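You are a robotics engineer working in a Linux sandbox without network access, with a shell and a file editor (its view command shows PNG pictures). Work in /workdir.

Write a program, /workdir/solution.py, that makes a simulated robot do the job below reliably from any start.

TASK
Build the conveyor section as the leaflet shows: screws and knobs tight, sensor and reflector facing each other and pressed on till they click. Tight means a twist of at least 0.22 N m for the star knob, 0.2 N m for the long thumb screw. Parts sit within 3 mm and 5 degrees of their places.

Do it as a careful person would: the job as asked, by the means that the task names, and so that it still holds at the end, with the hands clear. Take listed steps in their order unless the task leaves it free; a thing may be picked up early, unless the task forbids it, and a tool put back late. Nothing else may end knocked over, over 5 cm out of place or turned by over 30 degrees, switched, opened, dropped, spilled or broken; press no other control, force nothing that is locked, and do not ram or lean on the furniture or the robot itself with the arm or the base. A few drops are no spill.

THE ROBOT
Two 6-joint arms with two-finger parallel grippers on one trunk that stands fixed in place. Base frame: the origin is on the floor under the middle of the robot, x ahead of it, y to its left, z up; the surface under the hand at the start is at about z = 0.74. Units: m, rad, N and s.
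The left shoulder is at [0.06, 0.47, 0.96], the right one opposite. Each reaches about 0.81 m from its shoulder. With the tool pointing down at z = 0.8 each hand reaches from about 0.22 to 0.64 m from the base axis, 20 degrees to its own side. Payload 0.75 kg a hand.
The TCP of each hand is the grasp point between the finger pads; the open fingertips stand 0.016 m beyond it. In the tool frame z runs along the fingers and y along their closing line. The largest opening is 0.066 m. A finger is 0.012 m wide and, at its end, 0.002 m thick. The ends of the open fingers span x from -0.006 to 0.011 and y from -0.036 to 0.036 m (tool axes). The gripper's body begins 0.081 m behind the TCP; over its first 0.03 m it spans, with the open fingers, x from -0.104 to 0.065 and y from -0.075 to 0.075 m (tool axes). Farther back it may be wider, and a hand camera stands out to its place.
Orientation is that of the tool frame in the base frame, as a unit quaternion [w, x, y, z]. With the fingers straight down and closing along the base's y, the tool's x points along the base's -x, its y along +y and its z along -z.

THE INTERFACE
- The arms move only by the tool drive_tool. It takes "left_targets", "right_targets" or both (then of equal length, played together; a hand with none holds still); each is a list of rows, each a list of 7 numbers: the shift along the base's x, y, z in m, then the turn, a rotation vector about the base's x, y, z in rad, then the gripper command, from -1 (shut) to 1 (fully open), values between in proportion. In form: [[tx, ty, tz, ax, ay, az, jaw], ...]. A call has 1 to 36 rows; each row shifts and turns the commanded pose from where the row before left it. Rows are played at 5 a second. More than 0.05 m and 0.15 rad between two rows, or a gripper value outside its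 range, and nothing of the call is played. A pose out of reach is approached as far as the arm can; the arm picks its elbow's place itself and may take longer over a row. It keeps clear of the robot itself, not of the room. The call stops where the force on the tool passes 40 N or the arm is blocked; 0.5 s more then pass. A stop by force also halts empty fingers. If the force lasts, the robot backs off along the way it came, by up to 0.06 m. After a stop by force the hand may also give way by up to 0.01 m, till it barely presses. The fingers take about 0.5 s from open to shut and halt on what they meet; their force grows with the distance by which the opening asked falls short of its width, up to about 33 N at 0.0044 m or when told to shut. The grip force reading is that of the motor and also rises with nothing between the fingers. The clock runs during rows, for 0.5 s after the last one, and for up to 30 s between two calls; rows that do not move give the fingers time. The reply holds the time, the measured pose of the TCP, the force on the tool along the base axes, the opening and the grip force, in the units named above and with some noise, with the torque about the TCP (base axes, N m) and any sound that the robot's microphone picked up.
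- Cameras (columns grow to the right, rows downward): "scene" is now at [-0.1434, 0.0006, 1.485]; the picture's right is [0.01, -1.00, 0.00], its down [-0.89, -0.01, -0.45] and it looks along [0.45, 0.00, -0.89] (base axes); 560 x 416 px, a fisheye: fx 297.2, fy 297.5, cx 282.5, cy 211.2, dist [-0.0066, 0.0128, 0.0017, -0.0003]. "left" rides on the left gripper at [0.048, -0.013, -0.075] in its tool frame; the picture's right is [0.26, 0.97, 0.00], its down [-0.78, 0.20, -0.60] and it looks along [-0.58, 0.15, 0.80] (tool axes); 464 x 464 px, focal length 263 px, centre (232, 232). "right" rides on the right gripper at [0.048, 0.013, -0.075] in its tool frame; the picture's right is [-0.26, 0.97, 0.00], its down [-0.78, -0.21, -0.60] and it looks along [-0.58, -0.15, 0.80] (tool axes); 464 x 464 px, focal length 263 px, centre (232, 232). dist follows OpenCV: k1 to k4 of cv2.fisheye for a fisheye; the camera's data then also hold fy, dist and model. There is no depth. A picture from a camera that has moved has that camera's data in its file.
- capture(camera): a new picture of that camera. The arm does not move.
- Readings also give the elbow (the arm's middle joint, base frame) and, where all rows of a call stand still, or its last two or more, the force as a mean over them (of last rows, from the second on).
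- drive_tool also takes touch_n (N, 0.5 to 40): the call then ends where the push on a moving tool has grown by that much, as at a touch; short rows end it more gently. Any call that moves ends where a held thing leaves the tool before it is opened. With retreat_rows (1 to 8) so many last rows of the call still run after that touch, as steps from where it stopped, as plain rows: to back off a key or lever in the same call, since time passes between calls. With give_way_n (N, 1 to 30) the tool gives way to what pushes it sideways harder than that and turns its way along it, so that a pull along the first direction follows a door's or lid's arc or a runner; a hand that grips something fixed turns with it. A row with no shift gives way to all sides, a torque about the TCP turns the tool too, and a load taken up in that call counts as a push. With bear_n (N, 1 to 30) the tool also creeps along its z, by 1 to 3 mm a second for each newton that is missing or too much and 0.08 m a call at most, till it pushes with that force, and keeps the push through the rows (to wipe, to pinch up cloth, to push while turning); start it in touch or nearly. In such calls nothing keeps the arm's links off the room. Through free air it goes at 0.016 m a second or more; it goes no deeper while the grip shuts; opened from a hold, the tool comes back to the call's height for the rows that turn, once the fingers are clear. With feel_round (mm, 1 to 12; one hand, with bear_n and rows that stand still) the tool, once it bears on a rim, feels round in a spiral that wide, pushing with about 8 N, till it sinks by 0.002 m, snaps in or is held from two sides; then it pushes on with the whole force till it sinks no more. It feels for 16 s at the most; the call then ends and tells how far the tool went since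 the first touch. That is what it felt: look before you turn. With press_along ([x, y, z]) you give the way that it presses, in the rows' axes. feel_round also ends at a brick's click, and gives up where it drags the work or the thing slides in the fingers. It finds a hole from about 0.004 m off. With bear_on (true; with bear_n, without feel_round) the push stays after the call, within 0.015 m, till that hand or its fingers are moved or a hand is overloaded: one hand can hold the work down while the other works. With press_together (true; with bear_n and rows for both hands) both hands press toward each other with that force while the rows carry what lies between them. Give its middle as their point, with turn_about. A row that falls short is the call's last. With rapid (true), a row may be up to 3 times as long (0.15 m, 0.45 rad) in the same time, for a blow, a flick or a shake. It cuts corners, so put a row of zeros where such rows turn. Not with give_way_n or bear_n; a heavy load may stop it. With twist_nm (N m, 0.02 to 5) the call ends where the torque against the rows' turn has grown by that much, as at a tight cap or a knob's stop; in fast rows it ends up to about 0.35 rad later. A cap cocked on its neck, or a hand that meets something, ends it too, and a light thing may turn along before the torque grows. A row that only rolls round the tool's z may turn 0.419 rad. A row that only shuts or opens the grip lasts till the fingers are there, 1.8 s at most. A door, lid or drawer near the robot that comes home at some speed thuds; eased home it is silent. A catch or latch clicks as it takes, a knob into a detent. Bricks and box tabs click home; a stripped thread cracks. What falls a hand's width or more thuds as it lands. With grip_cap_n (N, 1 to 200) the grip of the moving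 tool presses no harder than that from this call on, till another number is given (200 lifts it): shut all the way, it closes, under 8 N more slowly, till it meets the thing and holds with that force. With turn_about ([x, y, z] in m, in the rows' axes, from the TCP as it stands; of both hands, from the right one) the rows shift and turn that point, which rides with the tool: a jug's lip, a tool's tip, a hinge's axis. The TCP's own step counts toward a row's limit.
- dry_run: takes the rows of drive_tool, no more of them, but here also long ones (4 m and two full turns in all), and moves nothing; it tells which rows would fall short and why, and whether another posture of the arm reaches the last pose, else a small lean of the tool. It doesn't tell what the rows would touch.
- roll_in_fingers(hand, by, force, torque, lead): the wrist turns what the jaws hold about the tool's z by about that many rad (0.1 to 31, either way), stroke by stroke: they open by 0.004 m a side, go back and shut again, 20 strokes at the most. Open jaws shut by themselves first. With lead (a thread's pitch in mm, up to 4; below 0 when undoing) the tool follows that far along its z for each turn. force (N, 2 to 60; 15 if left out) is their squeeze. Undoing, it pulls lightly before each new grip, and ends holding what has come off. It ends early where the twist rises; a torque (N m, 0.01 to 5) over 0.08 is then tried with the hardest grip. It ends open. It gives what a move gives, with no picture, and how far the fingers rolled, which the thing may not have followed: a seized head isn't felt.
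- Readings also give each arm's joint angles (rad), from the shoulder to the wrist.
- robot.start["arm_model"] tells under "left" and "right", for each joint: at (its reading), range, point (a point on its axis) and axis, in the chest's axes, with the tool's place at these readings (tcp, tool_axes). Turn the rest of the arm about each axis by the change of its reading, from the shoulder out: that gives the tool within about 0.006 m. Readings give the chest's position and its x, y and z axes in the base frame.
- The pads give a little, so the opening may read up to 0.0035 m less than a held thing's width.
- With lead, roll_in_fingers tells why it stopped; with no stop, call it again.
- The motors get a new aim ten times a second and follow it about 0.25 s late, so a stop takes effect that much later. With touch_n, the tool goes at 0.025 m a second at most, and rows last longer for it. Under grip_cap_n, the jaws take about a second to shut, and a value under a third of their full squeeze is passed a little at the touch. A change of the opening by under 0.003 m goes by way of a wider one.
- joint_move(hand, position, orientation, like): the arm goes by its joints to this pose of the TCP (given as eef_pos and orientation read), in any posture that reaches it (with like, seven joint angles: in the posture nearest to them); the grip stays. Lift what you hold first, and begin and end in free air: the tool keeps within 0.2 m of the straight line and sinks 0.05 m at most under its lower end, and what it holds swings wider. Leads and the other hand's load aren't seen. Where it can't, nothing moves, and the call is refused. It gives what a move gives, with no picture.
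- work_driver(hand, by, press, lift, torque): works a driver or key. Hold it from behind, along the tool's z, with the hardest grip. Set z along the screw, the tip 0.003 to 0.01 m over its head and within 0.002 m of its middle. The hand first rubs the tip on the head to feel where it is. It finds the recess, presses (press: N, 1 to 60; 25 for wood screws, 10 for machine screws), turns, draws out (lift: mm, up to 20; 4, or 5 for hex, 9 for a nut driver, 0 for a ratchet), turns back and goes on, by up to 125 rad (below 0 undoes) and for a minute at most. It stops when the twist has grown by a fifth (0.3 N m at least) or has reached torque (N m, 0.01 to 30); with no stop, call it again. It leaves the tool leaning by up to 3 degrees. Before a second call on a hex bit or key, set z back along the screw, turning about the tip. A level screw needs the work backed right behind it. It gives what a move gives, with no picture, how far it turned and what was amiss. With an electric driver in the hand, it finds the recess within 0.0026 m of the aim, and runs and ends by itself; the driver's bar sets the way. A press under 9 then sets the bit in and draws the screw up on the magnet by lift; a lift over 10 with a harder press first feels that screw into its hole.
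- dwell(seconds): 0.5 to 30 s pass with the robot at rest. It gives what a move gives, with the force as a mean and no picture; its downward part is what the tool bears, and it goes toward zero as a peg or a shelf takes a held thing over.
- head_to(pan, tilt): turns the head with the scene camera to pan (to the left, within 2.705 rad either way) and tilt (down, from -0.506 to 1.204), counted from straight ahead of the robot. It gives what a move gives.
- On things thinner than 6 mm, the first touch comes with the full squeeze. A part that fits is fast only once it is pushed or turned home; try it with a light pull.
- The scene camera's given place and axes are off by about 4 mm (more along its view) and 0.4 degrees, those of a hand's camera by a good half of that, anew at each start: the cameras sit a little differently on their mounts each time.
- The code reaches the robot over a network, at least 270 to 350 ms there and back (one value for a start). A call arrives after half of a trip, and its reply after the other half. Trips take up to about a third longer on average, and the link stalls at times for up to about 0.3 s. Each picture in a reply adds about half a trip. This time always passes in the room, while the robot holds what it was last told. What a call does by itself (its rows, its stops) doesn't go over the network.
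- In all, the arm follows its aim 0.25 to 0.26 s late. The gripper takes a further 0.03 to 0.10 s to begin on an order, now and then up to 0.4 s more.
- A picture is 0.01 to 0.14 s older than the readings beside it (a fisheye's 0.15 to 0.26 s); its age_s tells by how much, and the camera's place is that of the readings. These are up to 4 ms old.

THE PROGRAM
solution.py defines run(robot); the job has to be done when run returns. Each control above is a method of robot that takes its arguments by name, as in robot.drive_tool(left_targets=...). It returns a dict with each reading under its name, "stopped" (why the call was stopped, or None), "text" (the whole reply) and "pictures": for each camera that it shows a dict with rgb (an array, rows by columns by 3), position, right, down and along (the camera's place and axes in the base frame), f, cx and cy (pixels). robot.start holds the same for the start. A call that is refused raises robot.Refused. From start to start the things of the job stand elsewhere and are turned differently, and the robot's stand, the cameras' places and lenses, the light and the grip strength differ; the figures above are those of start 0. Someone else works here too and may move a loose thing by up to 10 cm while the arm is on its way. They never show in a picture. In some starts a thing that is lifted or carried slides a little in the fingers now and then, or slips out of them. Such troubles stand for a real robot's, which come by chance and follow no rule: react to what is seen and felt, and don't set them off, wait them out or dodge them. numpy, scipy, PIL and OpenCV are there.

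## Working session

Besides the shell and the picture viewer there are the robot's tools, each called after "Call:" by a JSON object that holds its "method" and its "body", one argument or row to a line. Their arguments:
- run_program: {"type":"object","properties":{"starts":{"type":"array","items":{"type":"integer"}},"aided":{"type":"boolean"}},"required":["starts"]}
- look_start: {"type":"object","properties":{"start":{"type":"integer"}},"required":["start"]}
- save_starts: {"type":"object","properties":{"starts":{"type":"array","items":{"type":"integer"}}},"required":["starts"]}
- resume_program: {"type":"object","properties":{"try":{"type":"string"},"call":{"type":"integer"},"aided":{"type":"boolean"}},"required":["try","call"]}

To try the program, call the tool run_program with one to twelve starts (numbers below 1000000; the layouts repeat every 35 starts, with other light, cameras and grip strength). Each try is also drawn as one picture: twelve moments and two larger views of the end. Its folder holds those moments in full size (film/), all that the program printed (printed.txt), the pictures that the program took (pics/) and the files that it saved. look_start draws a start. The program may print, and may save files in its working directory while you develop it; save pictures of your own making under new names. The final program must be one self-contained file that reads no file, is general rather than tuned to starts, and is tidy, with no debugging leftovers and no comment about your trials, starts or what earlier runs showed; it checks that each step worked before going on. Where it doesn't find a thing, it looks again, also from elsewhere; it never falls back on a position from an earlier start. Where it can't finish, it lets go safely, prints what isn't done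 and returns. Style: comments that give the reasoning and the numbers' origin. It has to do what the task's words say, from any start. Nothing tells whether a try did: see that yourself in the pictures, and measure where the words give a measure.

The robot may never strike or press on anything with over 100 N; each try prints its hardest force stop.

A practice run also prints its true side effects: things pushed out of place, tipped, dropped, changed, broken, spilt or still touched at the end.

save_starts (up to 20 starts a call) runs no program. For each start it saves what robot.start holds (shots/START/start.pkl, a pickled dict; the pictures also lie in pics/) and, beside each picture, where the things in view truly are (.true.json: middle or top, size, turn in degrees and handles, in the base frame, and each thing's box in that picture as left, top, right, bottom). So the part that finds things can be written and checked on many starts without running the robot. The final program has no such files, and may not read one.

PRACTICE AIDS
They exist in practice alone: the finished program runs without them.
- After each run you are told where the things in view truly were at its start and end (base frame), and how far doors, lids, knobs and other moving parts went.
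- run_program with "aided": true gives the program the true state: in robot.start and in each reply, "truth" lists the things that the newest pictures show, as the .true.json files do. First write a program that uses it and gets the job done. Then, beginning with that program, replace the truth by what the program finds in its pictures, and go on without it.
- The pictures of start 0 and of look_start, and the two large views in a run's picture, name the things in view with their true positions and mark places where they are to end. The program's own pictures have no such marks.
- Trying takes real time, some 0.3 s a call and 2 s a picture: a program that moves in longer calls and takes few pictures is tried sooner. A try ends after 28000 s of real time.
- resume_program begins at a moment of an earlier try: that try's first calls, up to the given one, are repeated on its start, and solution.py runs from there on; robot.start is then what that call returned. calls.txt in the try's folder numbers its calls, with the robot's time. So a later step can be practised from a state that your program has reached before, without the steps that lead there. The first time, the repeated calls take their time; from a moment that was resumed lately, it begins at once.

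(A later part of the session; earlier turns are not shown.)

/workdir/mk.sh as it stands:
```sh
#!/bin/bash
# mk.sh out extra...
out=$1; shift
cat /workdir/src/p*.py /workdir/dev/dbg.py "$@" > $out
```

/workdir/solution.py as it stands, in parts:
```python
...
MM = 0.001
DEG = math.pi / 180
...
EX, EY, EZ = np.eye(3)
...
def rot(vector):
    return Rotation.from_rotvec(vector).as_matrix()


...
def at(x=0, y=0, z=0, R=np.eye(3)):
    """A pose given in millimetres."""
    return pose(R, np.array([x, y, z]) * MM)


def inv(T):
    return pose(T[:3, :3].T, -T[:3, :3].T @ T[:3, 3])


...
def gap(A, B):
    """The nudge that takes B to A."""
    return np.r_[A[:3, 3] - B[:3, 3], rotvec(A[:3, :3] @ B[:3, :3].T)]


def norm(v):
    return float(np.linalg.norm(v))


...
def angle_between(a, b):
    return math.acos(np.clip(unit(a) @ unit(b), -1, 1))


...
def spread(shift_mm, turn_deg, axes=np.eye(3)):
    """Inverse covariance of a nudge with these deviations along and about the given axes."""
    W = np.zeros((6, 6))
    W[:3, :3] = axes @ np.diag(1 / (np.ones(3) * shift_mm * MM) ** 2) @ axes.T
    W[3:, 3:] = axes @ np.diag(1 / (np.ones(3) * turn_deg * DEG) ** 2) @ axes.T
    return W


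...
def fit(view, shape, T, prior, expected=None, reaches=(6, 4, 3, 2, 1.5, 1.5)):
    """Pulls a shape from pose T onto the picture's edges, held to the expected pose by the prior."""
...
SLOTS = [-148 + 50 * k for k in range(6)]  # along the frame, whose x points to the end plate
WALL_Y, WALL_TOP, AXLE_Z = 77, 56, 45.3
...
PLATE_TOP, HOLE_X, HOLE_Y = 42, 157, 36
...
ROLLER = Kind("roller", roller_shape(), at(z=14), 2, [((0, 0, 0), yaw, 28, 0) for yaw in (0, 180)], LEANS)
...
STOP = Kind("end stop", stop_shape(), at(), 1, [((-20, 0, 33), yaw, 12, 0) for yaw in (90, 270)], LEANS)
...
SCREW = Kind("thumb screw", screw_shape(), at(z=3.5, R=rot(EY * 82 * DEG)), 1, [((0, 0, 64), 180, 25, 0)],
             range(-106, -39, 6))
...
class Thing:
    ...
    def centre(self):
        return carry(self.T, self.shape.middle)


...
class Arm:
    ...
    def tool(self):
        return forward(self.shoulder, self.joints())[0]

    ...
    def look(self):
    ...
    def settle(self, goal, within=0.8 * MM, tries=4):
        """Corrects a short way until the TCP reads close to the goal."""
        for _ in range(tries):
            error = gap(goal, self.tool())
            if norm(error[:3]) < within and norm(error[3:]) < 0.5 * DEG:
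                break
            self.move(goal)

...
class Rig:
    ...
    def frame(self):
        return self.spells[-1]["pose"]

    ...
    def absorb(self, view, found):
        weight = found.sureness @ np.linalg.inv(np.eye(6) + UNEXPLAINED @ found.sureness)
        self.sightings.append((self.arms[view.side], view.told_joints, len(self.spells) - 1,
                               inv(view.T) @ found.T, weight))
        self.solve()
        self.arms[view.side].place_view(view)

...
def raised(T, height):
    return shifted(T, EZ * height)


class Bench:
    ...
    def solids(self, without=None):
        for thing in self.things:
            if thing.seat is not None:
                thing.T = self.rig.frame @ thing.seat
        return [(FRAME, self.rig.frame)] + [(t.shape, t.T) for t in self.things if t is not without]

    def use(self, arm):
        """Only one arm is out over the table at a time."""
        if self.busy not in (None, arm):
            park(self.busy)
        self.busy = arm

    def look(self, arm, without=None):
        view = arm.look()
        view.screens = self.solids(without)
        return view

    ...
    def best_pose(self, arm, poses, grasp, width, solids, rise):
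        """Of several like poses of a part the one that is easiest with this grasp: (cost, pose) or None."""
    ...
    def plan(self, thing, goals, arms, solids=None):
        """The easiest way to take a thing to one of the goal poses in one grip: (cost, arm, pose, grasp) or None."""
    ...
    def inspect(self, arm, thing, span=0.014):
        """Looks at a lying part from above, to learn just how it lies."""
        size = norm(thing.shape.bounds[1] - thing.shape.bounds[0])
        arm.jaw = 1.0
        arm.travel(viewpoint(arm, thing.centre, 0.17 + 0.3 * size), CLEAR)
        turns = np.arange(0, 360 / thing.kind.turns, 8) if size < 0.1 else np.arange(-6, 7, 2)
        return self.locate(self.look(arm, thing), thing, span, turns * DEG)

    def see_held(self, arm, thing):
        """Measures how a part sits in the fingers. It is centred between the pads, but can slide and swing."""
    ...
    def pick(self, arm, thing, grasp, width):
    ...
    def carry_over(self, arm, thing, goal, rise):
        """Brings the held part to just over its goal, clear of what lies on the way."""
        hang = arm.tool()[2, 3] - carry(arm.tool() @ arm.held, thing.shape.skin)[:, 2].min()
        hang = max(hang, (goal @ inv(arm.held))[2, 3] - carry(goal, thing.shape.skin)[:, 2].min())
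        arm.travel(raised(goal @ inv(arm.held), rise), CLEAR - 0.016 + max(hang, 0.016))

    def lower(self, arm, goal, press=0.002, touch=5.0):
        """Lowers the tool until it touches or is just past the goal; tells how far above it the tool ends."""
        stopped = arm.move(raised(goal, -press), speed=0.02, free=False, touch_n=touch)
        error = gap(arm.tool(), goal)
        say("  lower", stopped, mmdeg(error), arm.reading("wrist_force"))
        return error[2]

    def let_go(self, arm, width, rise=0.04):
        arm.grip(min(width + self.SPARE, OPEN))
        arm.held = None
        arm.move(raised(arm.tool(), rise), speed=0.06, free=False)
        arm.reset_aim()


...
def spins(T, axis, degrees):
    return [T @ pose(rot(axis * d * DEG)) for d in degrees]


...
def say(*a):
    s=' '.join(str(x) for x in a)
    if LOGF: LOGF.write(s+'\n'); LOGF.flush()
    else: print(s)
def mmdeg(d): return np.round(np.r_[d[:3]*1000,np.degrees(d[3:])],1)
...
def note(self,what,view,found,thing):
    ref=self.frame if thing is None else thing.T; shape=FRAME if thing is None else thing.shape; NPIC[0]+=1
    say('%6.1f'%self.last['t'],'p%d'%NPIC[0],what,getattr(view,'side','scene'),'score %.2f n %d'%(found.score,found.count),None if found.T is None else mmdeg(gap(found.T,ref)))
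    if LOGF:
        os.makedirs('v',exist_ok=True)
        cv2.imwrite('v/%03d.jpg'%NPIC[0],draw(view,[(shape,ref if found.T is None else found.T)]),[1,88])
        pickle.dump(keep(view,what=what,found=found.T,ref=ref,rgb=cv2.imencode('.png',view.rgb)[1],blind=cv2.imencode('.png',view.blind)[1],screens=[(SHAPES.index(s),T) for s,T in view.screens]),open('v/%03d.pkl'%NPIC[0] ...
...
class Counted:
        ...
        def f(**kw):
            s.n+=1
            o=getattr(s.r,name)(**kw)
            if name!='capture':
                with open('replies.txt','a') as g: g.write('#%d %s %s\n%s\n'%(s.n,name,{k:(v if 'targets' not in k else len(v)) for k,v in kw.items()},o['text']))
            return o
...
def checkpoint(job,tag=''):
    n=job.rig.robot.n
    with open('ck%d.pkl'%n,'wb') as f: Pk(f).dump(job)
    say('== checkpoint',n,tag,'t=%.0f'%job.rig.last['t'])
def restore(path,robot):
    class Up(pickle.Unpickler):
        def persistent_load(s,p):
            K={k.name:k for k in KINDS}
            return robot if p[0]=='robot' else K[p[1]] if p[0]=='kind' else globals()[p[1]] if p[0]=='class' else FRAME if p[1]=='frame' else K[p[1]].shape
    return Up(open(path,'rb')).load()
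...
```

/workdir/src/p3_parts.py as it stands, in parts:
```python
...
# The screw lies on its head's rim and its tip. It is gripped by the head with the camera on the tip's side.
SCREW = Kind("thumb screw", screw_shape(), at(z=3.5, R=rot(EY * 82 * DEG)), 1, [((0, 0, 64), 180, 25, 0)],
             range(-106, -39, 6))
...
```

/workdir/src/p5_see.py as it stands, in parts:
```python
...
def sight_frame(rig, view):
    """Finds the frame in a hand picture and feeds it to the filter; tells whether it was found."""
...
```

```bash
cd /workdir; cat src/p5_see.py src/p6_handle.py; cat dev/dbg.py dev/x2.py
```

```text
# ---------------------------------------------------------------- looking

def viewpoint(arm, point, distance, yaw=0.0, lean=0.0, tip=0.0):
    """A tool pose that shows the point above the fingers in the picture. The tool leans away
    from the shoulder at least by lean, and further if it cannot reach otherwise."""
    for lean in np.arange(lean, 60 * DEG, 3 * DEG):
        R = rot(EZ * arm.azimuth(point)) @ rot(EY * -lean) @ rot(EX * tip) @ rot(EZ * yaw) @ DOWN
        sight = unit([-0.27, 0.1 * SIGN[arm.side], 1])
        T = pose(R, point - R @ (sight * distance + arm.mount[:3, 3]))
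        if arm.stretch(T) < 0.585:
            break
    return T


def park(arm):
    arm.travel(pose(rot(EZ * 0.5 * SIGN[arm.side]) @ DOWN, (0.3, 0.6 * SIGN[arm.side], 1.0)), 1.0)


def sight_frame(rig, view):
    """Finds the frame in a hand picture and feeds it to the filter; tells whether it was found."""
    prior = rig.frame_prior(view)
    deviation = np.sqrt(np.diag(np.linalg.inv(prior)))
    if deviation[3:5].max() > 0.7 * DEG:
        starts = search_aim(view, FRAME, rig.frame)
    elif deviation[:2].max() > 2.5 * MM:
        starts = search(view, FRAME, rig.frame, 2.5 * deviation[:2].max(), np.linspace(-2.5, 2.5, 9) * deviation[5])
    else:
        starts = [rig.frame]
    fits = [fit(view, FRAME, T, prior, rig.frame, (8, 6, 4, 3, 2, 1.5, 1.5)) for T in starts]
    found = max(fits, key=lambda f: f.score, default=Fit(None))
    rig.note("frame", view, found, None)
    if found.score < 0.48 or found.count < 80:  # true fits score 0.53 to 0.85, false ones under 0.45
        return False
    rig.absorb(view, found)
    return True


def calibrate(rig, arm):
    """Looks at the frame from several sides, which shows how far each joint reads off."""
    good = 0
    for yaw, lean, tip, distance in ((0, 15, 0, 0.32), (-55, 25, 15, 0.27), (55, 5, -15, 0.27), (0, 0, 0, 0.22),
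                                     (30, 25, 0, 0.3), (-30, 10, 0, 0.3), (0, 30, 0, 0.35)):
        centre = carry(rig.frame, (0, 0, 0.04))
        arm.travel(viewpoint(arm, centre, distance, yaw * DEG, lean * DEG, tip * DEG), 0.9)
        view = arm.look()
        arm.find_mount(view)
        good += sight_frame(rig, view)
        if good == 4:
            return
    raise Trouble(f"the {arm.side} hand camera could not make out the frame")


# ---------------------------------------------------------------- picking and placing

@lru_cache(maxsize=None)
def hand_points(width_mm):
    """Points on the fingers, and a coarser grid on the gripper's body and camera, in the tool frame."""
    fingers = []
    for m in (-1, 1):
        for z in np.arange(16, -64, -5.0):
            back = 16 - z
            for x, y in ((8.3 + 0.25 * back, 0), (8.3 + 0.2 * back, 1 + 0.46 * back),
                         (-2 - 0.36 * back, 0.1 * back), (-2 - 0.3 * back, 1 + 0.46 * back)):
                fingers.append((x, m * (width_mm / 2 + y), z))
        fingers += [(x, m * (width_mm / 2 + y), z) for y in (8, 20, 33, 46) for x, z in ((22, -43), (33, -56))]
    xs, ys = np.linspace(-104, 65, 13), np.linspace(-75, 75, 11)
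    body = [(x, y, z) for x in xs for y in ys for z in (-81, -110, -140)
            if z == -81 or x in xs[[0, -1]] or y in ys[[0, -1]]]
    body += [(x, y, -68) for x in (38, 52) for y in (-30, -15, 0, 15, 30)]
    return np.array(fingers) * MM, np.array(body) * MM


def clearance(points, solids):
    """The least distance of the points from the table and the solids (shape, pose), up to 3 cm."""
    least = min(points[:, 2].min() - TABLE, 0.03)
    for shape, T in solids:
        local = carry(inv(T), points)
        near = ((local > shape.bounds[0] - least) & (local < shape.bounds[1] + least)).all(1)
        if near.any():
            least = min(least, shape.distance(local[near]).min())
    return least


def hand_clearance(T, width, solids):
    """How far the hand at T stays from the solids; its body has to keep 6 mm more than its fingers."""
    fingers, body = hand_points(round(width / MM))
    return min(clearance(carry(T, fingers), solids), clearance(carry(T, body), solids) - 0.006)


def strain(arm, T):
    """How awkward a tool pose is for the arm, or None if it cannot take it."""
    reach = arm.stretch(T)
    if not 0.22 < reach < 0.598:
        return None
    q = inverse(arm.shoulder, T)
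    if (q < JOINT_LOW + 0.15).any() or (q > JOINT_HIGH - 0.15).any() or abs(q[3]) > 1.9 or q[4] < 0.25:
        return None
    return (angle_between(T[:3, 2], -EZ) / 0.6) ** 2 + (max(reach - 0.57, 0) / 0.025) ** 2 + (q[5] / 4) ** 2


def raised(T, height):
    return shifted(T, EZ * height)


class Bench:
    """The things on the table, and the picking and placing of them."""

    SPARE = 0.012  # how much wider than a part the fingers come down

    def __init__(self, rig):
        self.rig, self.things = rig, []
        self.busy = None  # the arm that is out over the table

    def solids(self, without=None):
        for thing in self.things:
            if thing.seat is not None:
                thing.T = self.rig.frame @ thing.seat
        return [(FRAME, self.rig.frame)] + [(t.shape, t.T) for t in self.things if t is not without]

    def use(self, arm):
        """Only one arm is out over the table at a time."""
        if self.busy not in (None, arm):
            park(self.busy)
        self.busy = arm

    def look(self, arm, without=None):
        view = arm.look()
        view.screens = self.solids(without)
        return view

    # -- choosing grasps

    def likenesses(self, thing):
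        """The thing's pose, and for a roller the like ones turned about its axis."""
        if thing.kind is ROLLER:
            return spins(flat(*thing.T[:2, 3], heading(thing.T), thing.T[2, 3]), EX, range(-42, 43, 6))
        return [thing.T]

    def best_pose(self, arm, poses, grasp, width, solids, rise):
        """Of several like poses of a part the one that is easiest with this grasp: (cost, pose) or None."""
        options = []
        for T in poses:
            costs = [strain(arm, raised(T @ grasp, up)) for up in (0, rise)]
            if None not in costs:
                options.append((max(costs), T))
        for cost, T in sorted(options, key=lambda o: o[0]):
            room = min(hand_clearance(raised(T @ grasp, up), width + self.SPARE, solids) for up in (0, 0.015, 0.04))
            if room > 1.5 * MM:
                return cost + max(0.0, 1 - room / 0.005), T
        return None

    def plan(self, thing, goals, arms, solids=None):
        """The easiest way to take a thing to one of the goal poses in one grip: (cost, arm, pose, grasp) or None."""
        solids, best = self.solids(thing) if solids is None else solids, None
        for arm in arms:
            for grasp, width, extra in thing.kind.grasps:
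                start = self.best_pose(arm, self.likenesses(thing), grasp, width, solids, 0.04)
                if start and (best is None or start[0] + extra < best[0]):
                    end = self.best_pose(arm, goals, grasp, width, solids, 0.03)
                    if end and (best is None or start[0] + end[0] + extra < best[0]):
                        best = (start[0] + end[0] + extra, arm, inv(thing.T) @ start[1] @ grasp, width)
        return best

    # -- seeing a part closely

    def locate(self, view, thing, span, turns):
        """Fits a lying part near where it is thought to be; tells whether it is there."""
        loose = thing.kind is SCREW  # it may rest on its tip or on its shoulder
        prior = spread((span / MM, span / MM, 1.5 if loose else 0.7), (2, 2, 20) if loose else (0.3, 0.3, 20))
        fits = [fit(view, thing.shape, T, prior) for T in search(view, thing.shape, thing.T, span, turns, 6)]
        found = max(fits, key=lambda f: f.score, default=Fit(None))
        self.rig.note(thing.kind.name, view, found, thing)
        if found.score < 0.4:
            return False
        thing.T = found.T
        return True

    def inspect(self, arm, thing, span=0.014):
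        """Looks at a lying part from above, to learn just how it lies."""
        size = norm(thing.shape.bounds[1] - thing.shape.bounds[0])
        arm.jaw = 1.0
        arm.travel(viewpoint(arm, thing.centre, 0.17 + 0.3 * size), CLEAR)
        turns = np.arange(0, 360 / thing.kind.turns, 8) if size < 0.1 else np.arange(-6, 7, 2)
        return self.locate(self.look(arm, thing), thing, span, turns * DEG)

    def see_held(self, arm, thing):
        """Measures how a part sits in the fingers. It is centred between the pads, but can slide and swing."""
        view = self.look(arm, thing)
        expected = view.tool @ arm.held
        pads = carry(view.tool, PAD)
        lever = np.eye(6)
        lever[:3, 3:] = -np.cross(np.eye(3), expected[:3, 3] - pads).T
        prior = lever.T @ spread((2, 0.4, 2), (0.7, 4, 0.7), view.tool[:3, :3]) @ lever
        found = fit(view, thing.shape, expected, prior, reaches=(10, 7, 5, 3, 2, 1.5, 1.5))
        thing.T = expected
        self.rig.note("held " + thing.kind.name, view, found, thing)
        if found.score > 0.35:
            thing.T, arm.held = found.T, inv(view.tool) @ found.T
        view.screens = view.screens + [(thing.shape, thing.T)]
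        return view

    # -- picking

    def pick(self, arm, thing, grasp, width):
        arm.jaw = float(np.clip(2 * (width + self.SPARE) / OPEN - 1, -1, 1))
        top = carry(thing.T, thing.shape.skin)[:, 2].max()
        rise = top + 0.008 - carry(thing.T @ grasp, (3 * MM, 0, 0.016))[2]
        arm.travel(raised(thing.T @ grasp, rise), CLEAR)
        if not self.locate(self.look(arm, thing), thing, 0.003, [0]):
            raise Trouble(f"the {thing.kind.name} is no longer where it was")
        arm.settle(raised(thing.T @ grasp, rise))
        if arm.move(thing.T @ grasp, speed=0.05):
            raise Trouble(f"the fingers met something on the way down to the {thing.kind.name}")
        arm.settle(thing.T @ grasp, 1.5 * MM, 1)
        before = arm.tool()
        reading = arm.grip(0)
        held = inv(before) @ thing.T
        held[1, 3] -= carry(held, carry(grasp, PAD))[1]
        arm.held = held
        say("  grip %.1f of %.1f" % (reading / MM, width / MM), mmdeg(gap(before, thing.T @ grasp)), mmdeg(gap(arm.tool(), before)))
        if abs(reading + 0.0015 - width) > 0.005:
            raise Trouble(f"the grip on the {thing.kind.name} closed to {reading / MM:.0f} mm")
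        thing.seat = None
        arm.move(raised(arm.tool(), 0.03), speed=0.06)
        self.see_held(arm, thing)

    # -- placing

    def carry_over(self, arm, thing, goal, rise):
        """Brings the held part to just over its goal, clear of what lies on the way."""
        hang = arm.tool()[2, 3] - carry(arm.tool() @ arm.held, thing.shape.skin)[:, 2].min()
        hang = max(hang, (goal @ inv(arm.held))[2, 3] - carry(goal, thing.shape.skin)[:, 2].min())
        arm.travel(raised(goal @ inv(arm.held), rise), CLEAR - 0.016 + max(hang, 0.016))

    def lower(self, arm, goal, press=0.002, touch=5.0):
        """Lowers the tool until it touches or is just past the goal; tells how far above it the tool ends."""
        stopped = arm.move(raised(goal, -press), speed=0.02, free=False, touch_n=touch)
        error = gap(arm.tool(), goal)
        say("  lower", stopped, mmdeg(error), arm.reading("wrist_force"))
        return error[2]

    def let_go(self, arm, width, rise=0.04):
        arm.grip(min(width + self.SPARE, OPEN))
        arm.held = None
        arm.move(raised(arm.tool(), rise), speed=0.06, free=False)
        arm.reset_aim()


CLEAR = TABLE + 0.125  # a TCP this high passes over the frame's pins


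def spins(T, axis, degrees):
    return [T @ pose(rot(axis * d * DEG)) for d in degrees]


# ======== development only
import pickle, os, time
np.set_printoptions(precision=2, suppress=True, linewidth=170)
LOGF=open('log.txt','w') if os.getcwd()!='/workdir' else None
def say(*a):
    s=' '.join(str(x) for x in a)
    if LOGF: LOGF.write(s+'\n'); LOGF.flush()
    else: print(s)
def mmdeg(d): return np.round(np.r_[d[:3]*1000,np.degrees(d[3:])],1)
def draw(view,items,sc=2,blind=True):
    im=cv2.resize(np.ascontiguousarray(view.rgb[...,::-1]),None,fx=sc,fy=sc,interpolation=cv2.INTER_CUBIC)
    if blind:
        cs,_=cv2.findContours(cv2.resize(view.blind,None,fx=sc,fy=sc,interpolation=cv2.INTER_NEAREST),cv2.RETR_LIST,cv2.CHAIN_APPROX_SIMPLE); cv2.drawContours(im,cs,-1,(255,0,255),1)
    for (shape,T),col in zip(items,[(0,0,255),(0,255,0),(255,128,0),(0,255,255)]*9):
        for p in view.pixels(view.edges(shape,T)[0]): cv2.circle(im,tuple(np.round((p+0.5)*sc-0.5).astype(int).tolist()),1,col,-1)
    return im
def truth(rd,name): return [t for t in rd['truth'] if t['name']==name]
def keep(view,**kw):
    d=dict(rgb=view.rgb,T=view.T.copy(),focal=view.focal,centre=view.centre,fisheye=view.fisheye,blind=view.blind.copy(),**{k:getattr(view,k) for k in ('told_joints','side','width','tool') if hasattr(view,k)}); d.update(kw); return d
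def unkeep(d):
    T=d['T']; v=View(dict(rgb=d['rgb'],f=d['focal'][0],fy=d['focal'][1],cx=d['centre'][0]+.5,cy=d['centre'][1]+.5,dist=d['fisheye'],right=T[:3,0],down=T[:3,1],along=T[:3,2],position=T[:3,3]))
    v.blind=d['blind'].copy()
    for k in ('told_joints','side','width','tool'):
        if k in d: setattr(v,k,d[k])
    return v
SAVE=[]; NPIC=[0]
def note(self,what,view,found,thing):
    ref=self.frame if thing is None else thing.T; shape=FRAME if thing is None else thing.shape; NPIC[0]+=1
    say('%6.1f'%self.last['t'],'p%d'%NPIC[0],what,getattr(view,'side','scene'),'score %.2f n %d'%(found.score,found.count),None if found.T is None else mmdeg(gap(found.T,ref)))
    if LOGF:
        os.makedirs('v',exist_ok=True)
        cv2.imwrite('v/%03d.jpg'%NPIC[0],draw(view,[(shape,ref if found.T is None else found.T)]),[1,88])
        pickle.dump(keep(view,what=what,found=found.T,ref=ref,rgb=cv2.imencode('.png',view.rgb)[1],blind=cv2.imencode('.png',view.blind)[1],screens=[(SHAPES.index(s),T) for s,T in view.screens]),open('v/%03d.pkl'%NPIC[0],'wb'))
Rig.note=note
KINDS=[v for v in list(globals().values()) if isinstance(v,Kind)]; SHAPES=[FRAME]+[k.shape for k in KINDS]
def loadv(f):
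    d=pickle.load(open(f,'rb')); d['rgb']=cv2.imdecode(d['rgb'],-1); d['blind']=cv2.imdecode(d['blind'],-1); v=unkeep(d); v.screens=[(SHAPES[i],T) for i,T in d['screens']]; return v,d
class Counted:
    def __init__(s,robot,n=0): s.r=robot; s.n=n; s.start=robot.start
    def __getattr__(s,name):
        def f(**kw):
            s.n+=1
            o=getattr(s.r,name)(**kw)
            if name!='capture':
                with open('replies.txt','a') as g: g.write('#%d %s %s\n%s\n'%(s.n,name,{k:(v if 'targets' not in k else len(v)) for k,v in kw.items()},o['text']))
            return o
        return f
class Pk(pickle.Pickler):
    def persistent_id(s,o):
        if isinstance(o,Counted): return ('robot',0)
        if isinstance(o,Kind): return ('kind',o.name)
        if isinstance(o,Shape) and any(o is x for x in SHAPES): return ('shape',[k.name for k in KINDS if k.shape is o][0] if o is not FRAME else 'frame')
        if isinstance(o,type) and o.__name__ in globals() and globals()[o.__name__] is o and o.__module__ not in('builtins',) and 'scipy' not in o.__module__ and 'functools' not in o.__module__: return ('class',o.__name__)
def checkpoint(job,tag=''):
    n=job.rig.robot.n
    with open('ck%d.pkl'%n,'wb') as f: Pk(f).dump(job)
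    say('== checkpoint',n,tag,'t=%.0f'%job.rig.last['t'])
def restore(path,robot):
    class Up(pickle.Unpickler):
        def persistent_load(s,p):
            K={k.name:k for k in KINDS}
            return robot if p[0]=='robot' else K[p[1]] if p[0]=='kind' else globals()[p[1]] if p[0]=='class' else FRAME if p[1]=='frame' else K[p[1]].shape
    return Up(open(path,'rb')).load()
NAMES={'short steel roller':ROLLER,'guide rail':RAIL,'end stop':STOP,'long thumb screw':SCREW,'star knob':KNOB,'light sensor':SENSOR,'reflector':REFLECTOR}
def truth_things(tr):
    out=[]
    for t in tr:
        if t['name'] in NAMES:
            k=NAMES[t['name']]; T=k.lying(*t['centre'][:2],t['yaw']*DEG)
            if k is ROLLER: T[2,3]=t['centre'][2]
            out.append(Thing(k,T))
    return out
RESUME=None
def set_down(b,thing,goals,arms):
    for _ in range(2):
        arm=min(arms,key=lambda a:norm(a.shoulder-thing.centre)); b.use(arm)
        if b.inspect(arm,thing): break
    cost,arm,grasp,width=b.plan(thing,goals,arms); say('plan',cost,arm.side,mmdeg(gap(grasp,pose(DOWN))))
    b.use(arm); b.pick(arm,thing,grasp,width)
    goal=b.best_pose(arm,goals,inv(arm.held),width,b.solids(thing),0.03)[1]
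    b.carry_over(arm,thing,goal,0.01); b.see_held(arm,thing)
    b.lower(arm,goal@inv(arm.held)); thing.T=goal; b.let_go(arm,width)
def pull(b,arm,u,step):
    rig=b.rig; site=np.array([u,-WALL_Y,48])*MM; b.use(arm); opts=[]
    # quasi-static prediction
    F=rig.frame; Fs=[F]
    for k in range(10):
        r=carry(F,site)[:2]-F[:2,3]; n=np.array([-r[1],r[0]]); f=np.linalg.solve(np.eye(2)+np.outer(n,n)/0.165**2,np.array(step)/10)
        F=nudged(F,np.r_[f,0,0,0,n@f/0.165**2]); Fs.append(F)
    for yaw in (0,180):
        for lean in LEANS:
            R=rot(EZ*yaw*DEG)@DOWN@rot(EY*lean*DEG); G=pose(R,site-R@PAD); c=[strain(arm,raised(X@G,up)) for X in (Fs[0],Fs[-1]) for up in (0,0.04)]
            if None not in c and hand_clearance(Fs[0]@G,0.04,b.solids())>0.002: opts.append((max(c),G))
    G=min(opts,key=lambda o:o[0])[1]; arm.jaw=0.25
    arm.travel(raised(Fs[0]@G,0.045),CLEAR); sight_frame(rig,b.look(arm)); arm.settle(raised(Fs[0]@G,0.045),0.002); arm.move(Fs[0]@G,0.06); say('  grip',arm.grip(0))
    extra=np.zeros(6)
    for X in Fs[2::2]+[Fs[-1]]*3:
        goal=X@G; q=inverse(arm.shoulder,goal); st=arm.follow([q+extra],free=False); extra=extra+0.8*(q-arm.joints())*[1,1,1,0.5,0.5,0]
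        say('  pull',st,mmdeg(gap(arm.tool(),goal)),arm.reading('wrist_force'),extra*1000,arm.width())
    arm.follow([arm.joints()],free=False); say('  relax',mmdeg(gap(arm.tool(),goal)),arm.reading('wrist_force'))
    F=Fs[-1]; F=shifted(F,np.r_[gap(arm.tool(),goal)[:2],0]); b.let_go(arm,0.03,0.05); rig.frame_moved(0.006,0.04,F)
    arm.jaw=1; arm.travel(viewpoint(arm,carry(F,(0,0,0.04)),0.26),CLEAR); sight_frame(rig,b.look(arm)); say('  frame',rig.frame[:2,3],np.degrees(heading(rig.frame)),'predicted',F[:2,3],np.degrees(heading(F)))
def run(robot):
    robot=Counted(robot); rig=Rig(robot); b=Bench(rig); L,R=rig.arms['left'],rig.arms['right']; st=robot.start
    t=truth(st,'conveyor frame')[0]; rig.frame_moved(0.006,0.02,flat(t['centre'][0],t['centre'][1],t['yaw']*DEG)); b.things=truth_things(st['truth'])
    for a in (L,R): a.reset_aim(); park(a)
    robot.head_to(pan=0.0,tilt=0.85)
    for a in (R,L): b.use(a); calibrate(rig,a)
    checkpoint(b,'calibrated')
    for k,thing in enumerate([t for t in b.things if t.kind is RAIL]):
        set_down(b,thing,[RAIL.lying(0.45,0.56+0.06*k,y) for y in (0,math.pi)],[L]); checkpoint(b,'rail parked')
    pull(b,L,-123,(-0.06,0.0)); checkpoint(b)
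    pull(b,R,112,(-0.13,0.005)); checkpoint(b)
    pull(b,L,-123,(-0.095,0.0)); checkpoint(b)
```

View /workdir/start0/pics/000_scene.png

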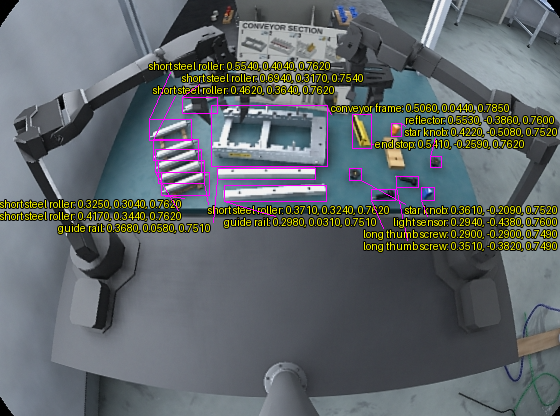

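```bash
cd /workdir; sed -i 's/\[((0, 0, 64), 180, 25, 0)\]/[((0, 0, 64), 0, 25, 0)]/' src/p3_parts.py; ./mk.sh solution.py dev/x2.py; python3 -c "import solution"; cat dev/mont.py; cat dev/crop.py
```

```text
import sys,cv2,numpy as np,os
# usage: mont.py cols scale rot files...
cols=int(sys.argv[1]); sc=float(sys.argv[2]); rot=int(sys.argv[3]); fs=sys.argv[4:]
ims=[]
for f in fs:
    im=cv2.imread(f)
    if rot: im=im[::-1,::-1].copy()
    im=cv2.resize(im,None,fx=sc,fy=sc,interpolation=cv2.INTER_CUBIC if sc>1 else cv2.INTER_AREA)
    cv2.putText(im,os.path.basename(f)[:-4],(3,14),0,0.5,(0,255,255),1)
    ims.append(im)
H=max(i.shape[0] for i in ims); W=max(i.shape[1] for i in ims)
ims=[cv2.copyMakeBorder(i,0,H-i.shape[0],0,W-i.shape[1],0) for i in ims]
while len(ims)%cols: ims.append(np.zeros_like(ims[0]))
cv2.imwrite('/workdir/dev/m.png',np.vstack([np.hstack(ims[i:i+cols]) for i in range(0,len(ims),cols)]))
import sys,cv2,numpy as np
# crop.py file x0 y0 w h scale [file ...]  draws pixel ticks
a=sys.argv[1:]; ims=[]
while a:
    f,x0,y0,w,h,sc=a[0],*map(int,a[1:6]); a=a[6:]
    im=cv2.imread(f)[y0:y0+h,x0:x0+w]
    im=cv2.resize(im,None,fx=sc,fy=sc,interpolation=cv2.INTER_CUBIC)
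    for x in range((x0+19)//20*20,x0+w,20):
        X=int((x-x0+0.5)*sc); cv2.line(im,(X,0),(X,8),(0,255,255),1); (sc>1 or x%40==0) and cv2.putText(im,str(x),(X-12,20),0,0.4,(0,255,255),1)
        for y in range((y0+19)//20*20,y0+h,20): cv2.circle(im,(X,int((y-y0+0.5)*sc)),1,(0,0,255),-1)
    for y in range((y0+19)//20*20,y0+h,20):
        Y=int((y-y0+0.5)*sc); cv2.line(im,(0,Y),(8,Y),(0,255,255),1); cv2.putText(im,str(y),(10,Y+4),0,0.4,(0,255,255),1)
    ims.append(im)
H=max(i.shape[0] for i in ims)
cv2.imwrite('/workdir/dev/m.png',np.hstack([cv2.copyMakeBorder(i,0,H-i.shape[0],0,4,0) for i in ims]))
```

Call:
{"method": "run_program", "body": {
  "starts": [0],
  "aided": true
}}

```text
start 0: the program ran to its end; ended at 209 s after 110 calls; force stops 0; side effects: none; picture: runs/011_start0/film.png
truly, at the start (base frame, m): conveyor frame middle [0.506, 0.044, 0.785], turned -96.0 degrees; short steel roller middle [0.325, 0.304, 0.762], turned -67.0 degrees; short steel roller middle [0.371, 0.324, 0.762], turned -67.0 degrees; short steel roller middle [0.417, 0.344, 0.762], turned -67.0 degrees; short steel roller middle [0.462, 0.364, 0.762], turned -67.0 degrees; short steel roller middle [0.694, 0.317, 0.754], turned 123.0 degrees; short steel roller middle [0.554, 0.404, 0.762], turned -67.0 degrees; guide rail middle [0.298, 0.031, 0.751], turned 94.0 degrees; guide rail middle [0.368, 0.058, 0.751], turned -90.0 degrees; end stop middle [0.541, -0.259, 0.762], turned -83.0 degrees; star knob middle [0.361, -0.209, 0.752], turned -5.0 degrees; star knob middle [0.422, -0.508, 0.752], turned 144.0 degrees; long thumb screw middle [0.29, -0.29, 0.749], turned 13.0 degrees; long thumb screw middle [0.351, -0.382, 0.749], turned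 -19.0 degrees; light sensor middle [0.294, -0.438, 0.76], turned -78.0 degrees; reflector middle [0.553, -0.386, 0.76], turned 31.0 degrees
truly, at the end (base frame, m): conveyor frame middle [0.362, 0.045, 0.785], turned -82.0 degrees; short steel roller middle [0.325, 0.304, 0.762], turned -67.0 degrees; short steel roller middle [0.371, 0.324, 0.762], turned -67.0 degrees; short steel roller middle [0.417, 0.344, 0.762], turned -67.0 degrees; short steel roller middle [0.462, 0.364, 0.762], turned -67.0 degrees; short steel roller middle [0.554, 0.404, 0.762], turned -67.0 degrees; guide rail middle [0.45, 0.56, 0.751], turned -180.0 degrees; guide rail middle [0.45, 0.62, 0.751], turned 0.0 degrees; end stop middle [0.541, -0.259, 0.762], turned -83.0 degrees; star knob middle [0.361, -0.209, 0.752], turned -5.0 degrees; star knob middle [0.422, -0.508, 0.752], turned 144.0 degrees; long thumb screw middle [0.29, -0.29, 0.749], turned 13.0 degrees; long thumb screw middle [0.351, -0.382, 0.749], turned -19.0 degrees; light sensor middle [0.294, -0.438, 0.76], turned -78.0 degrees; reflector middle [0.553, -0.386, 0.76], turned 31.0 degrees; screw block middle [0.455, -0.36, 0.75], turned -90.0 degrees
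```

```bash
cd /workdir; cat runs/011_start0/log.txt
```

```text
  16.1 p1 frame right score 0.83 n 780 [-12.1   6.7   1.8   2.2   2.6   0.5]
  20.6 p2 frame right score 0.83 n 687 [ 0.2  0.2  0.3  0.1 -0.1  0.1]
  26.8 p3 frame right score 0.83 n 750 [-0.2 -0.1 -0.1 -0.   0.3 -0. ]
  30.9 p4 frame right score 0.84 n 604 [ 0.1  0.1  0.2 -0.   0.1  0. ]
  43.1 p5 frame left score 0.70 n 872 [-4.5 -4.5  2.3 -0.7 -0.1 -0.5]
  47.5 p6 frame left score 0.71 n 687 [-0.8 -0.3 -0.1 -0.   0.  -0. ]
  53.3 p7 frame left score 0.74 n 754 [-0.1  0.1  0.3 -0.   0.1 -0.1]
  56.6 p8 frame left score 0.74 n 620 [ 0.2 -0.5  0.2  0.1 -0.1  0. ]
== checkpoint 22 calibrated t=57
  59.8 p9 guide rail left score 0.90 n 241 [ 2.7 -2.1  0.5 -0.1 -0.   0.2]
plan 0.014595998044466997 left [ -3.   0.  24.   0.   0. 180.]
  64.0 p10 guide rail left score 0.79 n 184 [ 0.3  0.1  0.2 -0.  -0.3  0. ]
  grip 21.5 of 22.0 [-1.1  0.7 -0.1  0.2  0.2 -0.2] [ 0.3  0.2 -0.3  0.  -0.1  0. ]
  73.1 p11 held guide rail left score 0.84 n 154 [-0.1  0.5  0.2 -0.1 -0.3 -0.1]
  79.9 p12 held guide rail left score 0.85 n 152 [-0.3 -0.2  0.8  0.5  0.2  0. ]
  lower stopped in row 6 (left hand): the force on the tool changed by as much as was asked; the commanded pose now lies on the row's line, as far along as the tool got [-0.3 -0.3  0.2  0.3  0.1  0.2] [-2.8 -0.4  0.9]
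== checkpoint 39 rail parked t=87
  91.4 p13 guide rail left score 0.93 n 238 [ 3.1 -2.1  0.4 -0.   0.  -0. ]
plan 0.2372987207507689 left [-17.   0.  24.   0.   0.   0.]
  96.2 p14 guide rail left score 0.86 n 198 [-0.5  0.8  0.6  0.  -0.2  0. ]
  grip 21.2 of 22.0 [ 0.1  0.2 -0.3  0.1  0.1  0.1] [ 0.2  0.4 -1.4  0.1 -0.1 -0.1]
 102.9 p15 held guide rail left score 0.79 n 168 [-0.2 -0.1  0.9 -0.2  0.4  0.1]
 109.7 p16 held guide rail left score 0.77 n 169 [-0.1 -0.1  0.2  0.1  0.1  0. ]
  lower stopped in row 5 (left hand): the force on the tool changed by as much as was asked; the commanded pose now lies on the row's line, as far along as the tool got [-0.6  0.  -0.2  0.1  0.2  0.2] [-2.4 -0.7  1.5]
== checkpoint 54 rail parked t=117
 120.9 p17 frame left score 0.70 n 592 [-0.5 -1.1 -0.2 -0.1  0.   0. ]
  grip 0.022
  pull None [ 6.3  0.1 -0.3 -0.6 -0.9 -0.4] [12.9 -7.4 -7.6] [-6.1  -3.09  4.86 -1.01  6.58  0.  ] 0.0222
  pull None [ 4.6  0.2 -0.1 -0.3 -0.7 -0. ] [ 14.1  -9.1 -10. ] [-9.9  -5.45  8.85 -3.15 10.6   0.  ] 0.022
  pull None [ 4.4  0.1  0.1 -0.3 -0.4  0.3] [15.7 -9.6 -3.3] [-15.05  -8.42  14.95  -3.03  12.6    0.  ] 0.0219
  pull None [ 2.3 -0.1  0.4 -0.4 -0.4  0.5] [ 14.3 -10.4  -4. ] [-18.13  -7.44  14.39  -2.25  16.31   0.  ] 0.0221
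  pull None [ 1.6 -0.1  0.6 -0.1 -0.1  0.7] [ 14.6 -10.3   0. ] [-20.19  -7.94  17.26  -1.94  16.24   0.  ] 0.0221
  pull None [-0.9 -0.   0.4 -0.3 -0.2  0.7] [12.1 -8.4 -8.2] [-19.59  -3.9   10.86  -1.22  19.58   0.  ] 0.0221
  pull None [-2.2  0.2  0.5 -0.1  0.   0.6] [ 7.3 -5.  -6.9] [-17.63   0.9    3.72  -0.5   21.14   0.  ] 0.022
  pull None [-3.3 -0.   0.5  0.6  0.6  0.4] [-2.1  5.3 -0.2] [-13.67   0.4    6.26  -0.25  14.14   0.  ] 0.0221
  relax [-3.2 -0.   0.4  0.7  0.7  0.9] [ 0.4 -1.4  0.2]
 141.9 p18 frame left score 0.76 n 686 [ 4.8  3.4  0.1 -0.  -0.1  2.5]
  frame [0.47 0.06] -84.30060107093429 predicted [0.46 0.05] -86.76816853786943
== checkpoint 72  t=142
 153.6 p19 frame right score 0.75 n 575 [-0.9  1.3  0.5  0.2  0.1  0.1]
  grip 0.0218
  pull None [14.6 -2.4  0.6  0.9 -1.4  0.4] [15.8 11.5 -4.3] [17.12 -3.52  8.43  3.9   8.81  0.  ] 0.0224
  pull None [14.2 -5.6  1.2  0.6 -1.  -0.3] [16.6 11.9 -9.6] [38.   -1.93  9.    7.4  15.57  0.  ] 0.0221
  pull None [12.4 -5.9  1.6  0.  -0.8 -1.1] [17.8  9.5 -4.2] [56.32 -0.44 11.18 12.75 17.07  0.  ] 0.0222
  pull None [13.  -6.2  1.9  0.2 -1.  -1.5] [18.9  8.4 -5. ] [75.91  4.57  7.63 18.96 21.09  0.  ] 0.022
  pull None [13.5 -4.1  2.3 -0.1 -0.6 -1.4] [17.9  5.4 -1.1] [96.36  3.66 16.96 23.5  18.45  0.  ] 0.0224
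  pull None [ 6.6 -3.1  2.5 -0.3 -0.3 -1.2] [20.7  3.3  8.1] [106.54   5.97  20.63  26.76  14.87   0.  ] 0.0226
  pull None [ 6.5 -3.   2.5 -0.3 -0.4 -1.1] [21.9  1.2 10.6] [116.01   8.38  24.16  30.73  11.36   0.  ] 0.0226
  pull None [ 6.4 -3.   2.4 -0.1 -0.6 -0.9] [23.8  0.3 11.1] [124.68  12.35  24.47  35.62  10.15   0.  ] 0.0226
  relax [ 40.2 -12.7   4.5  -0.1  -1.3  -4.6] [ -9.7  -7.5 -11.6]
 174.6 p20 frame right score 0.85 n 654 [ 9.5 -1.6  0.5  0.1 -0.   2.2]
  frame [0.42 0.02] -100.2901936140216 predicted [0.41 0.02] -102.36886919583833
== checkpoint 91  t=175
 187.4 p21 frame left score 0.72 n 598 [-0.5 -0.8  0.1 -0.2  0.   0. ]
  grip 0.022
  pull None [10.   0.9 -0.9 -0.3 -1.2 -0.5] [13.2 -8.9 -7.8] [-10.67  -6.64   9.18  -6.2    5.85   0.  ] 0.022
  pull None [ 7.   1.9 -0.4 -0.3 -0.4  0.1] [12.6 -8.  -6.2] [-22.72  -9.71  13.42  -7.04   8.97   0.  ] 0.022
  pull None [ 3.9  1.  -0.  -0.1 -0.3  0.9] [ 12.9  -8.7 -12.1] [-29.01 -10.94  15.55  -8.51  10.56   0.  ] 0.022
  pull None [ 4.1  0.6  0.1 -0.3 -0.4  1.2] [ 13.1  -9.9 -12.5] [-35.51 -11.28  16.56  -9.89  13.4    0.  ] 0.0219
  pull None [ 2.8 -0.2  0.4 -0.2 -0.2  1. ] [ 14.7 -11.1 -12.4] [-40.02 -11.86  19.21 -10.19  14.4    0.  ] 0.0218
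  pull None [-2.2 -0.2  0.5 -0.4 -0.1  0.8] [11.4 -7.8 -8. ] [-36.52  -6.65  11.64  -9.42  18.17   0.  ] 0.0221
  pull None [-5.1 -0.   0.7  0.   0.2  0.4] [ 5.6 -1.5 -7.7] [-28.44  -1.1    4.18  -8.13  18.16   0.  ] 0.0225
  pull None [-4.8 -0.3  0.7  0.8  0.6  0.3] [-1.3  7.6  2. ] [-20.02  -1.89   8.06  -7.48   9.68   0.  ] 0.0225
  relax [-4.8 -0.3  0.7  0.9  0.6  0.7] [-2.2  2.  -4.7]
 208.4 p22 frame left score 0.74 n 665 [ 7.4  5.1  0.2 -0.   0.1  3.9]
  frame [0.36 0.04] -82.13886590148519 predicted [0.35 0.04] -85.93479322635682
== checkpoint 110  t=208
```

View /workdir/runs/011_start0/film.png

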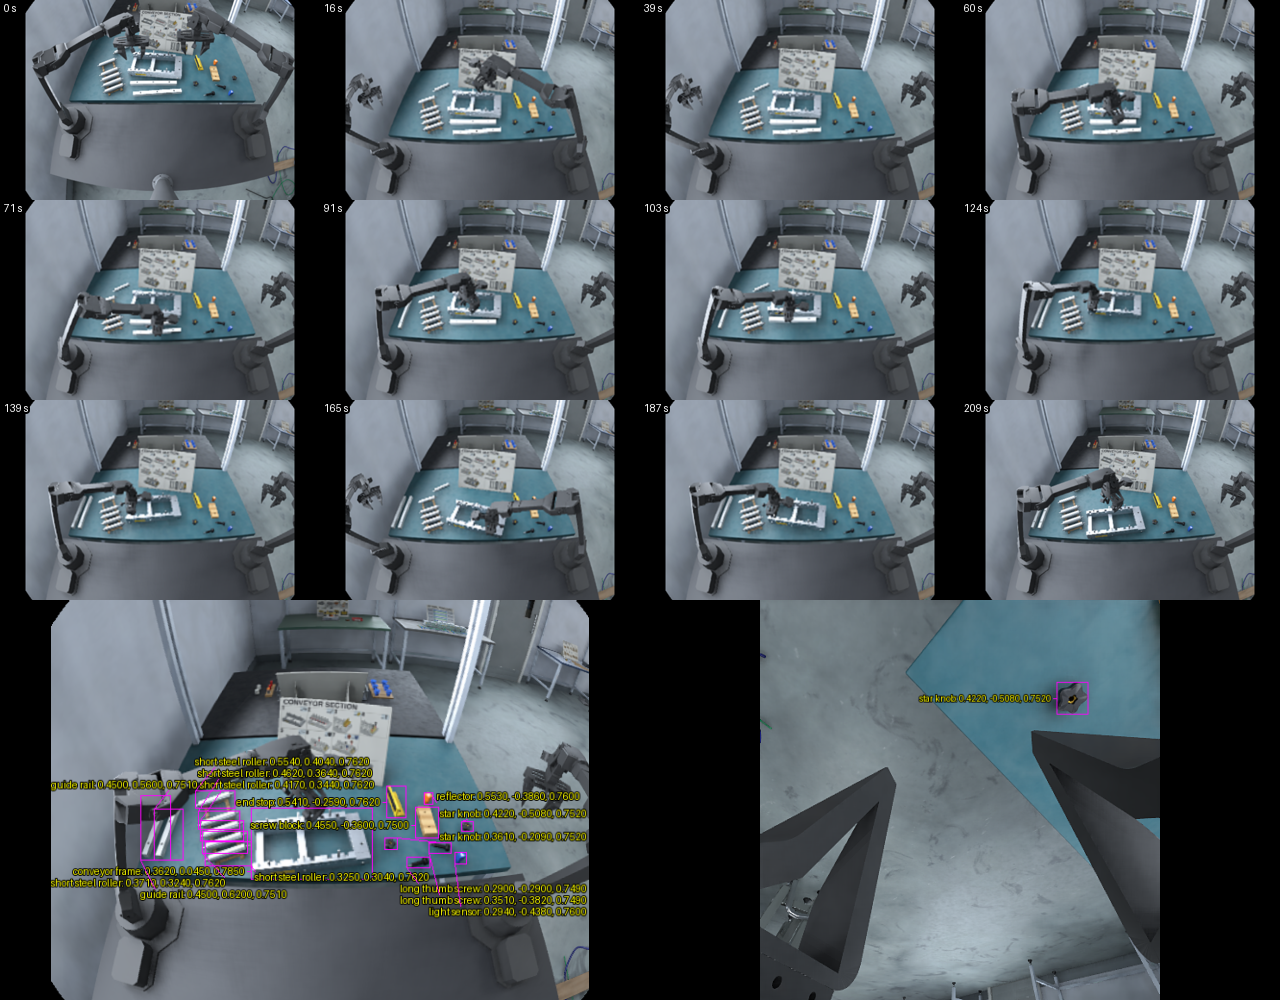

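```bash
cd /workdir; awk '/^#8[0-7] /,/^#88 /' runs/011_start0/replies.txt | grep -v -E "^left|chest|head|elbow|joint" | cut -c1-260 | head -70; sed -n 78,90p runs/011_start0/calls.txt | cut -c1-200
```

```text
#80 drive_tool {'right_targets': 1}
t: 160.6
right_eef_pos: [0.3376, -0.0623, 0.8027]
right_orientation: [0.0, -0.651, 0.758, 0.021]
right_wrist_force: [17.8, 9.5, -4.2]
right_ft_torque: [-0.19, 0.24, -0.02]
right_gripper_width: 0.0222
right_finger_force: 33.3
#81 drive_tool {'right_targets': 1}
t: 161.6
right_eef_pos: [0.3124, -0.0618, 0.8029]
right_orientation: [0.0, -0.625, 0.78, 0.02]
right_wrist_force: [18.9, 8.4, -5.0]
right_ft_torque: [0.0, 0.1, -0.33]
right_gripper_width: 0.022
right_finger_force: 33.3
#82 drive_tool {'right_targets': 1}
t: 162.7
right_eef_pos: [0.2871, -0.0588, 0.8033]
right_orientation: [-0.005, -0.603, 0.798, 0.021]
right_wrist_force: [17.9, 5.4, -1.1]
right_ft_torque: [0.1, -0.12, -0.37]
right_gripper_width: 0.0224
right_finger_force: 33.0
#83 drive_tool {'right_targets': 1}
t: 163.7
right_eef_pos: [0.2801, -0.0578, 0.8035]
right_orientation: [-0.008, -0.604, 0.796, 0.021]
right_wrist_force: [20.7, 3.3, 8.1]
right_ft_torque: [-0.05, 0.17, -0.39]
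right_gripper_width: 0.0226
right_finger_force: 32.9
#84 drive_tool {'right_targets': 1}
t: 164.7
right_eef_pos: [0.28, -0.0578, 0.8035]
right_orientation: [-0.007, -0.605, 0.796, 0.02]
right_wrist_force: [21.9, 1.2, 10.6]
right_ft_torque: [-0.17, 0.12, -0.45]
right_gripper_width: 0.0226
right_finger_force: 33.5
#85 drive_tool {'right_targets': 1}
t: 165.8
right_eef_pos: [0.2799, -0.0578, 0.8034]
right_orientation: [-0.005, -0.606, 0.795, 0.019]
right_wrist_force: [23.8, 0.3, 11.1]
right_ft_torque: [-0.17, 0.2, -0.37]
right_gripper_width: 0.0226
right_finger_force: 33.4
#86 drive_tool {'right_targets': 2}
t: 167.5
right_eef_pos: [0.3138, -0.0673, 0.8054]
right_orientation: [0.0, -0.581, 0.814, 0.016]
right_wrist_force: [-9.7, -7.5, -11.6]
right_ft_torque: [0.0, 0.6, 0.47]
right_gripper_width: 0.023
right_finger_force: 34.1
#87 drive_tool {'right_targets': 1}
t: 168.7
right_eef_pos: [0.3349, -0.0703, 0.8112]
right_orientation: [0.015, -0.564, 0.825, 0.016]
right_wrist_force: [-6.9, -3.7, -3.2]
right_mean force: [-7.91, -4.59, -4.99]
right_ft_torque: [0.06, 0.05, 0.17]
right_gripper_width: 0.0426
right_finger_force: 3.1
#88 drive_tool {'right_targets': 8}
78 158.5 s drive_tool
79 159.6 s drive_tool
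80 160.6 s drive_tool
81 161.6 s drive_tool
82 162.7 s drive_tool
83 163.7 s drive_tool
84 164.7 s drive_tool
85 165.8 s drive_tool
86 167.5 s drive_tool
87 168.7 s drive_tool
88 171.2 s drive_tool
89 172.2 s joint_move
90 174.6 s drive_tool
```

```bash
cd /workdir; python3 - <<'E'
import re
s=open('src/p5_see.py').read()
s=s.replace('''    """Finds the frame in a hand picture and feeds it to the filter; tells whether it was found."""''','''    """Finds the frame in a hand picture and feeds it to the filter. Gives its pose as seen, or None."""''')
s=s.replace('''        return False
    rig.absorb(view, found)
    return True''','''        return None
    seen = inv(view.T) @ found.T
    rig.absorb(view, found)
    return view.T @ seen''')
s=s.replace("good += sight_frame(rig, view)","good += sight_frame(rig, view) is not None")
open('src/p5_see.py','w').write(s)
E
cat > dev/x3.py <<'E'
def short(st): return None if not st else st[:70]
def fetch(b,thing,seats,arms):
    rig=b.rig
    arm=min(arms,key=lambda a:norm(a.shoulder-thing.centre)); b.use(arm)
    if not b.inspect(arm,thing): b.inspect(arm,thing,0.03)
    t0=time.process_time(); p=b.plan(thing,[rig.frame@s for s in seats],arms); say('plan',thing.kind.name,p and (round(p[0],2),p[1].side),'cpu %.1f'%(time.process_time()-t0))
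    cost,arm,grasp,width=p
    b.use(arm); b.pick(arm,thing,grasp,width)
    goal=b.best_pose(arm,[rig.frame@s for s in seats],inv(arm.held),width,b.solids(thing),0.03)[1]
    return arm,inv(rig.frame)@goal,width
def align(b,arm,thing,seat,rise,first=True):
    rig=b.rig
    if first: b.carry_over(arm,thing,rig.frame@seat,rise)
    for k in range(4):
        view=b.see_held(arm,thing); F=sight_frame(rig,view)
        if F is None: F=rig.frame
        goal=F@seat@inv(arm.held); e=gap(F@seat,arm.tool()@arm.held); say('  align',mmdeg(e),'lean %.0f'%np.degrees(angle_between(goal[:3,2],-EZ)))
        if k and norm(e[:2])<0.6*MM: break
        arm.settle(raised(goal,rise),0.4*MM)
    return goal
def check(b,arm,thing,seat):
    rig=b.rig; view=b.look(arm,thing); thing.T=rig.frame@seat; view.screens.append((thing.shape,thing.T)); F=sight_frame(rig,view)
    if F is None: F=rig.frame
    thing.T=F@seat; f=fit(view,thing.shape,thing.T,spread(3,3)); rig.note('seated '+thing.kind.name,view,f,thing); thing.seat=seat
    return inv(F)@f.T
def run(robot):
    robot=Counted(robot,110); b=restore('/workdir/runs/011_start0/ck110.pkl',robot); rig=b.rig; L,R=rig.arms['left'],rig.arms['right']; rig.last=robot.start
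    rollers=sorted([t for t in b.things if t.kind is ROLLER],key=lambda t:t.centre[0])
    for thing,x in ((rollers[0],SLOTS[5]),(rollers[5],SLOTS[4])):
        seats=[s for yaw in (90,270) for s in spins(at(x,0,AXLE_Z,rot(EZ*yaw*DEG)),EX,range(-84,85,6))]
        arm,seat,width=fetch(b,thing,seats,[L]); goal=align(b,arm,thing,seat,0.02)
        b.lower(arm,goal); b.let_go(arm,width); check(b,arm,thing,seat); checkpoint(b,'roller')
    thing=[t for t in b.things if t.kind is STOP][0]
    arm,seat,width=fetch(b,thing,[at(HOLE_X,0,PLATE_TOP)],[R]); goal=align(b,arm,thing,seat,0.005)
    b.lower(arm,goal); b.let_go(arm,width); check(b,arm,thing,seat); checkpoint(b,'stop')
    thing=[t for t in b.things if t.kind is SCREW][1]
    arm,seat,width=fetch(b,thing,spins(at(HOLE_X,HOLE_Y,PLATE_TOP),EZ,range(0,360,10)),[R]); goal=align(b,arm,thing,seat,0.012); checkpoint(b,'screw over hole')
    b.lower(arm,goal); b.see_held(arm,thing); checkpoint(b,'screw lowered')
E
./mk.sh solution.py dev/x3.py; python3 -c "import solution"
```

```text
(no output)
```

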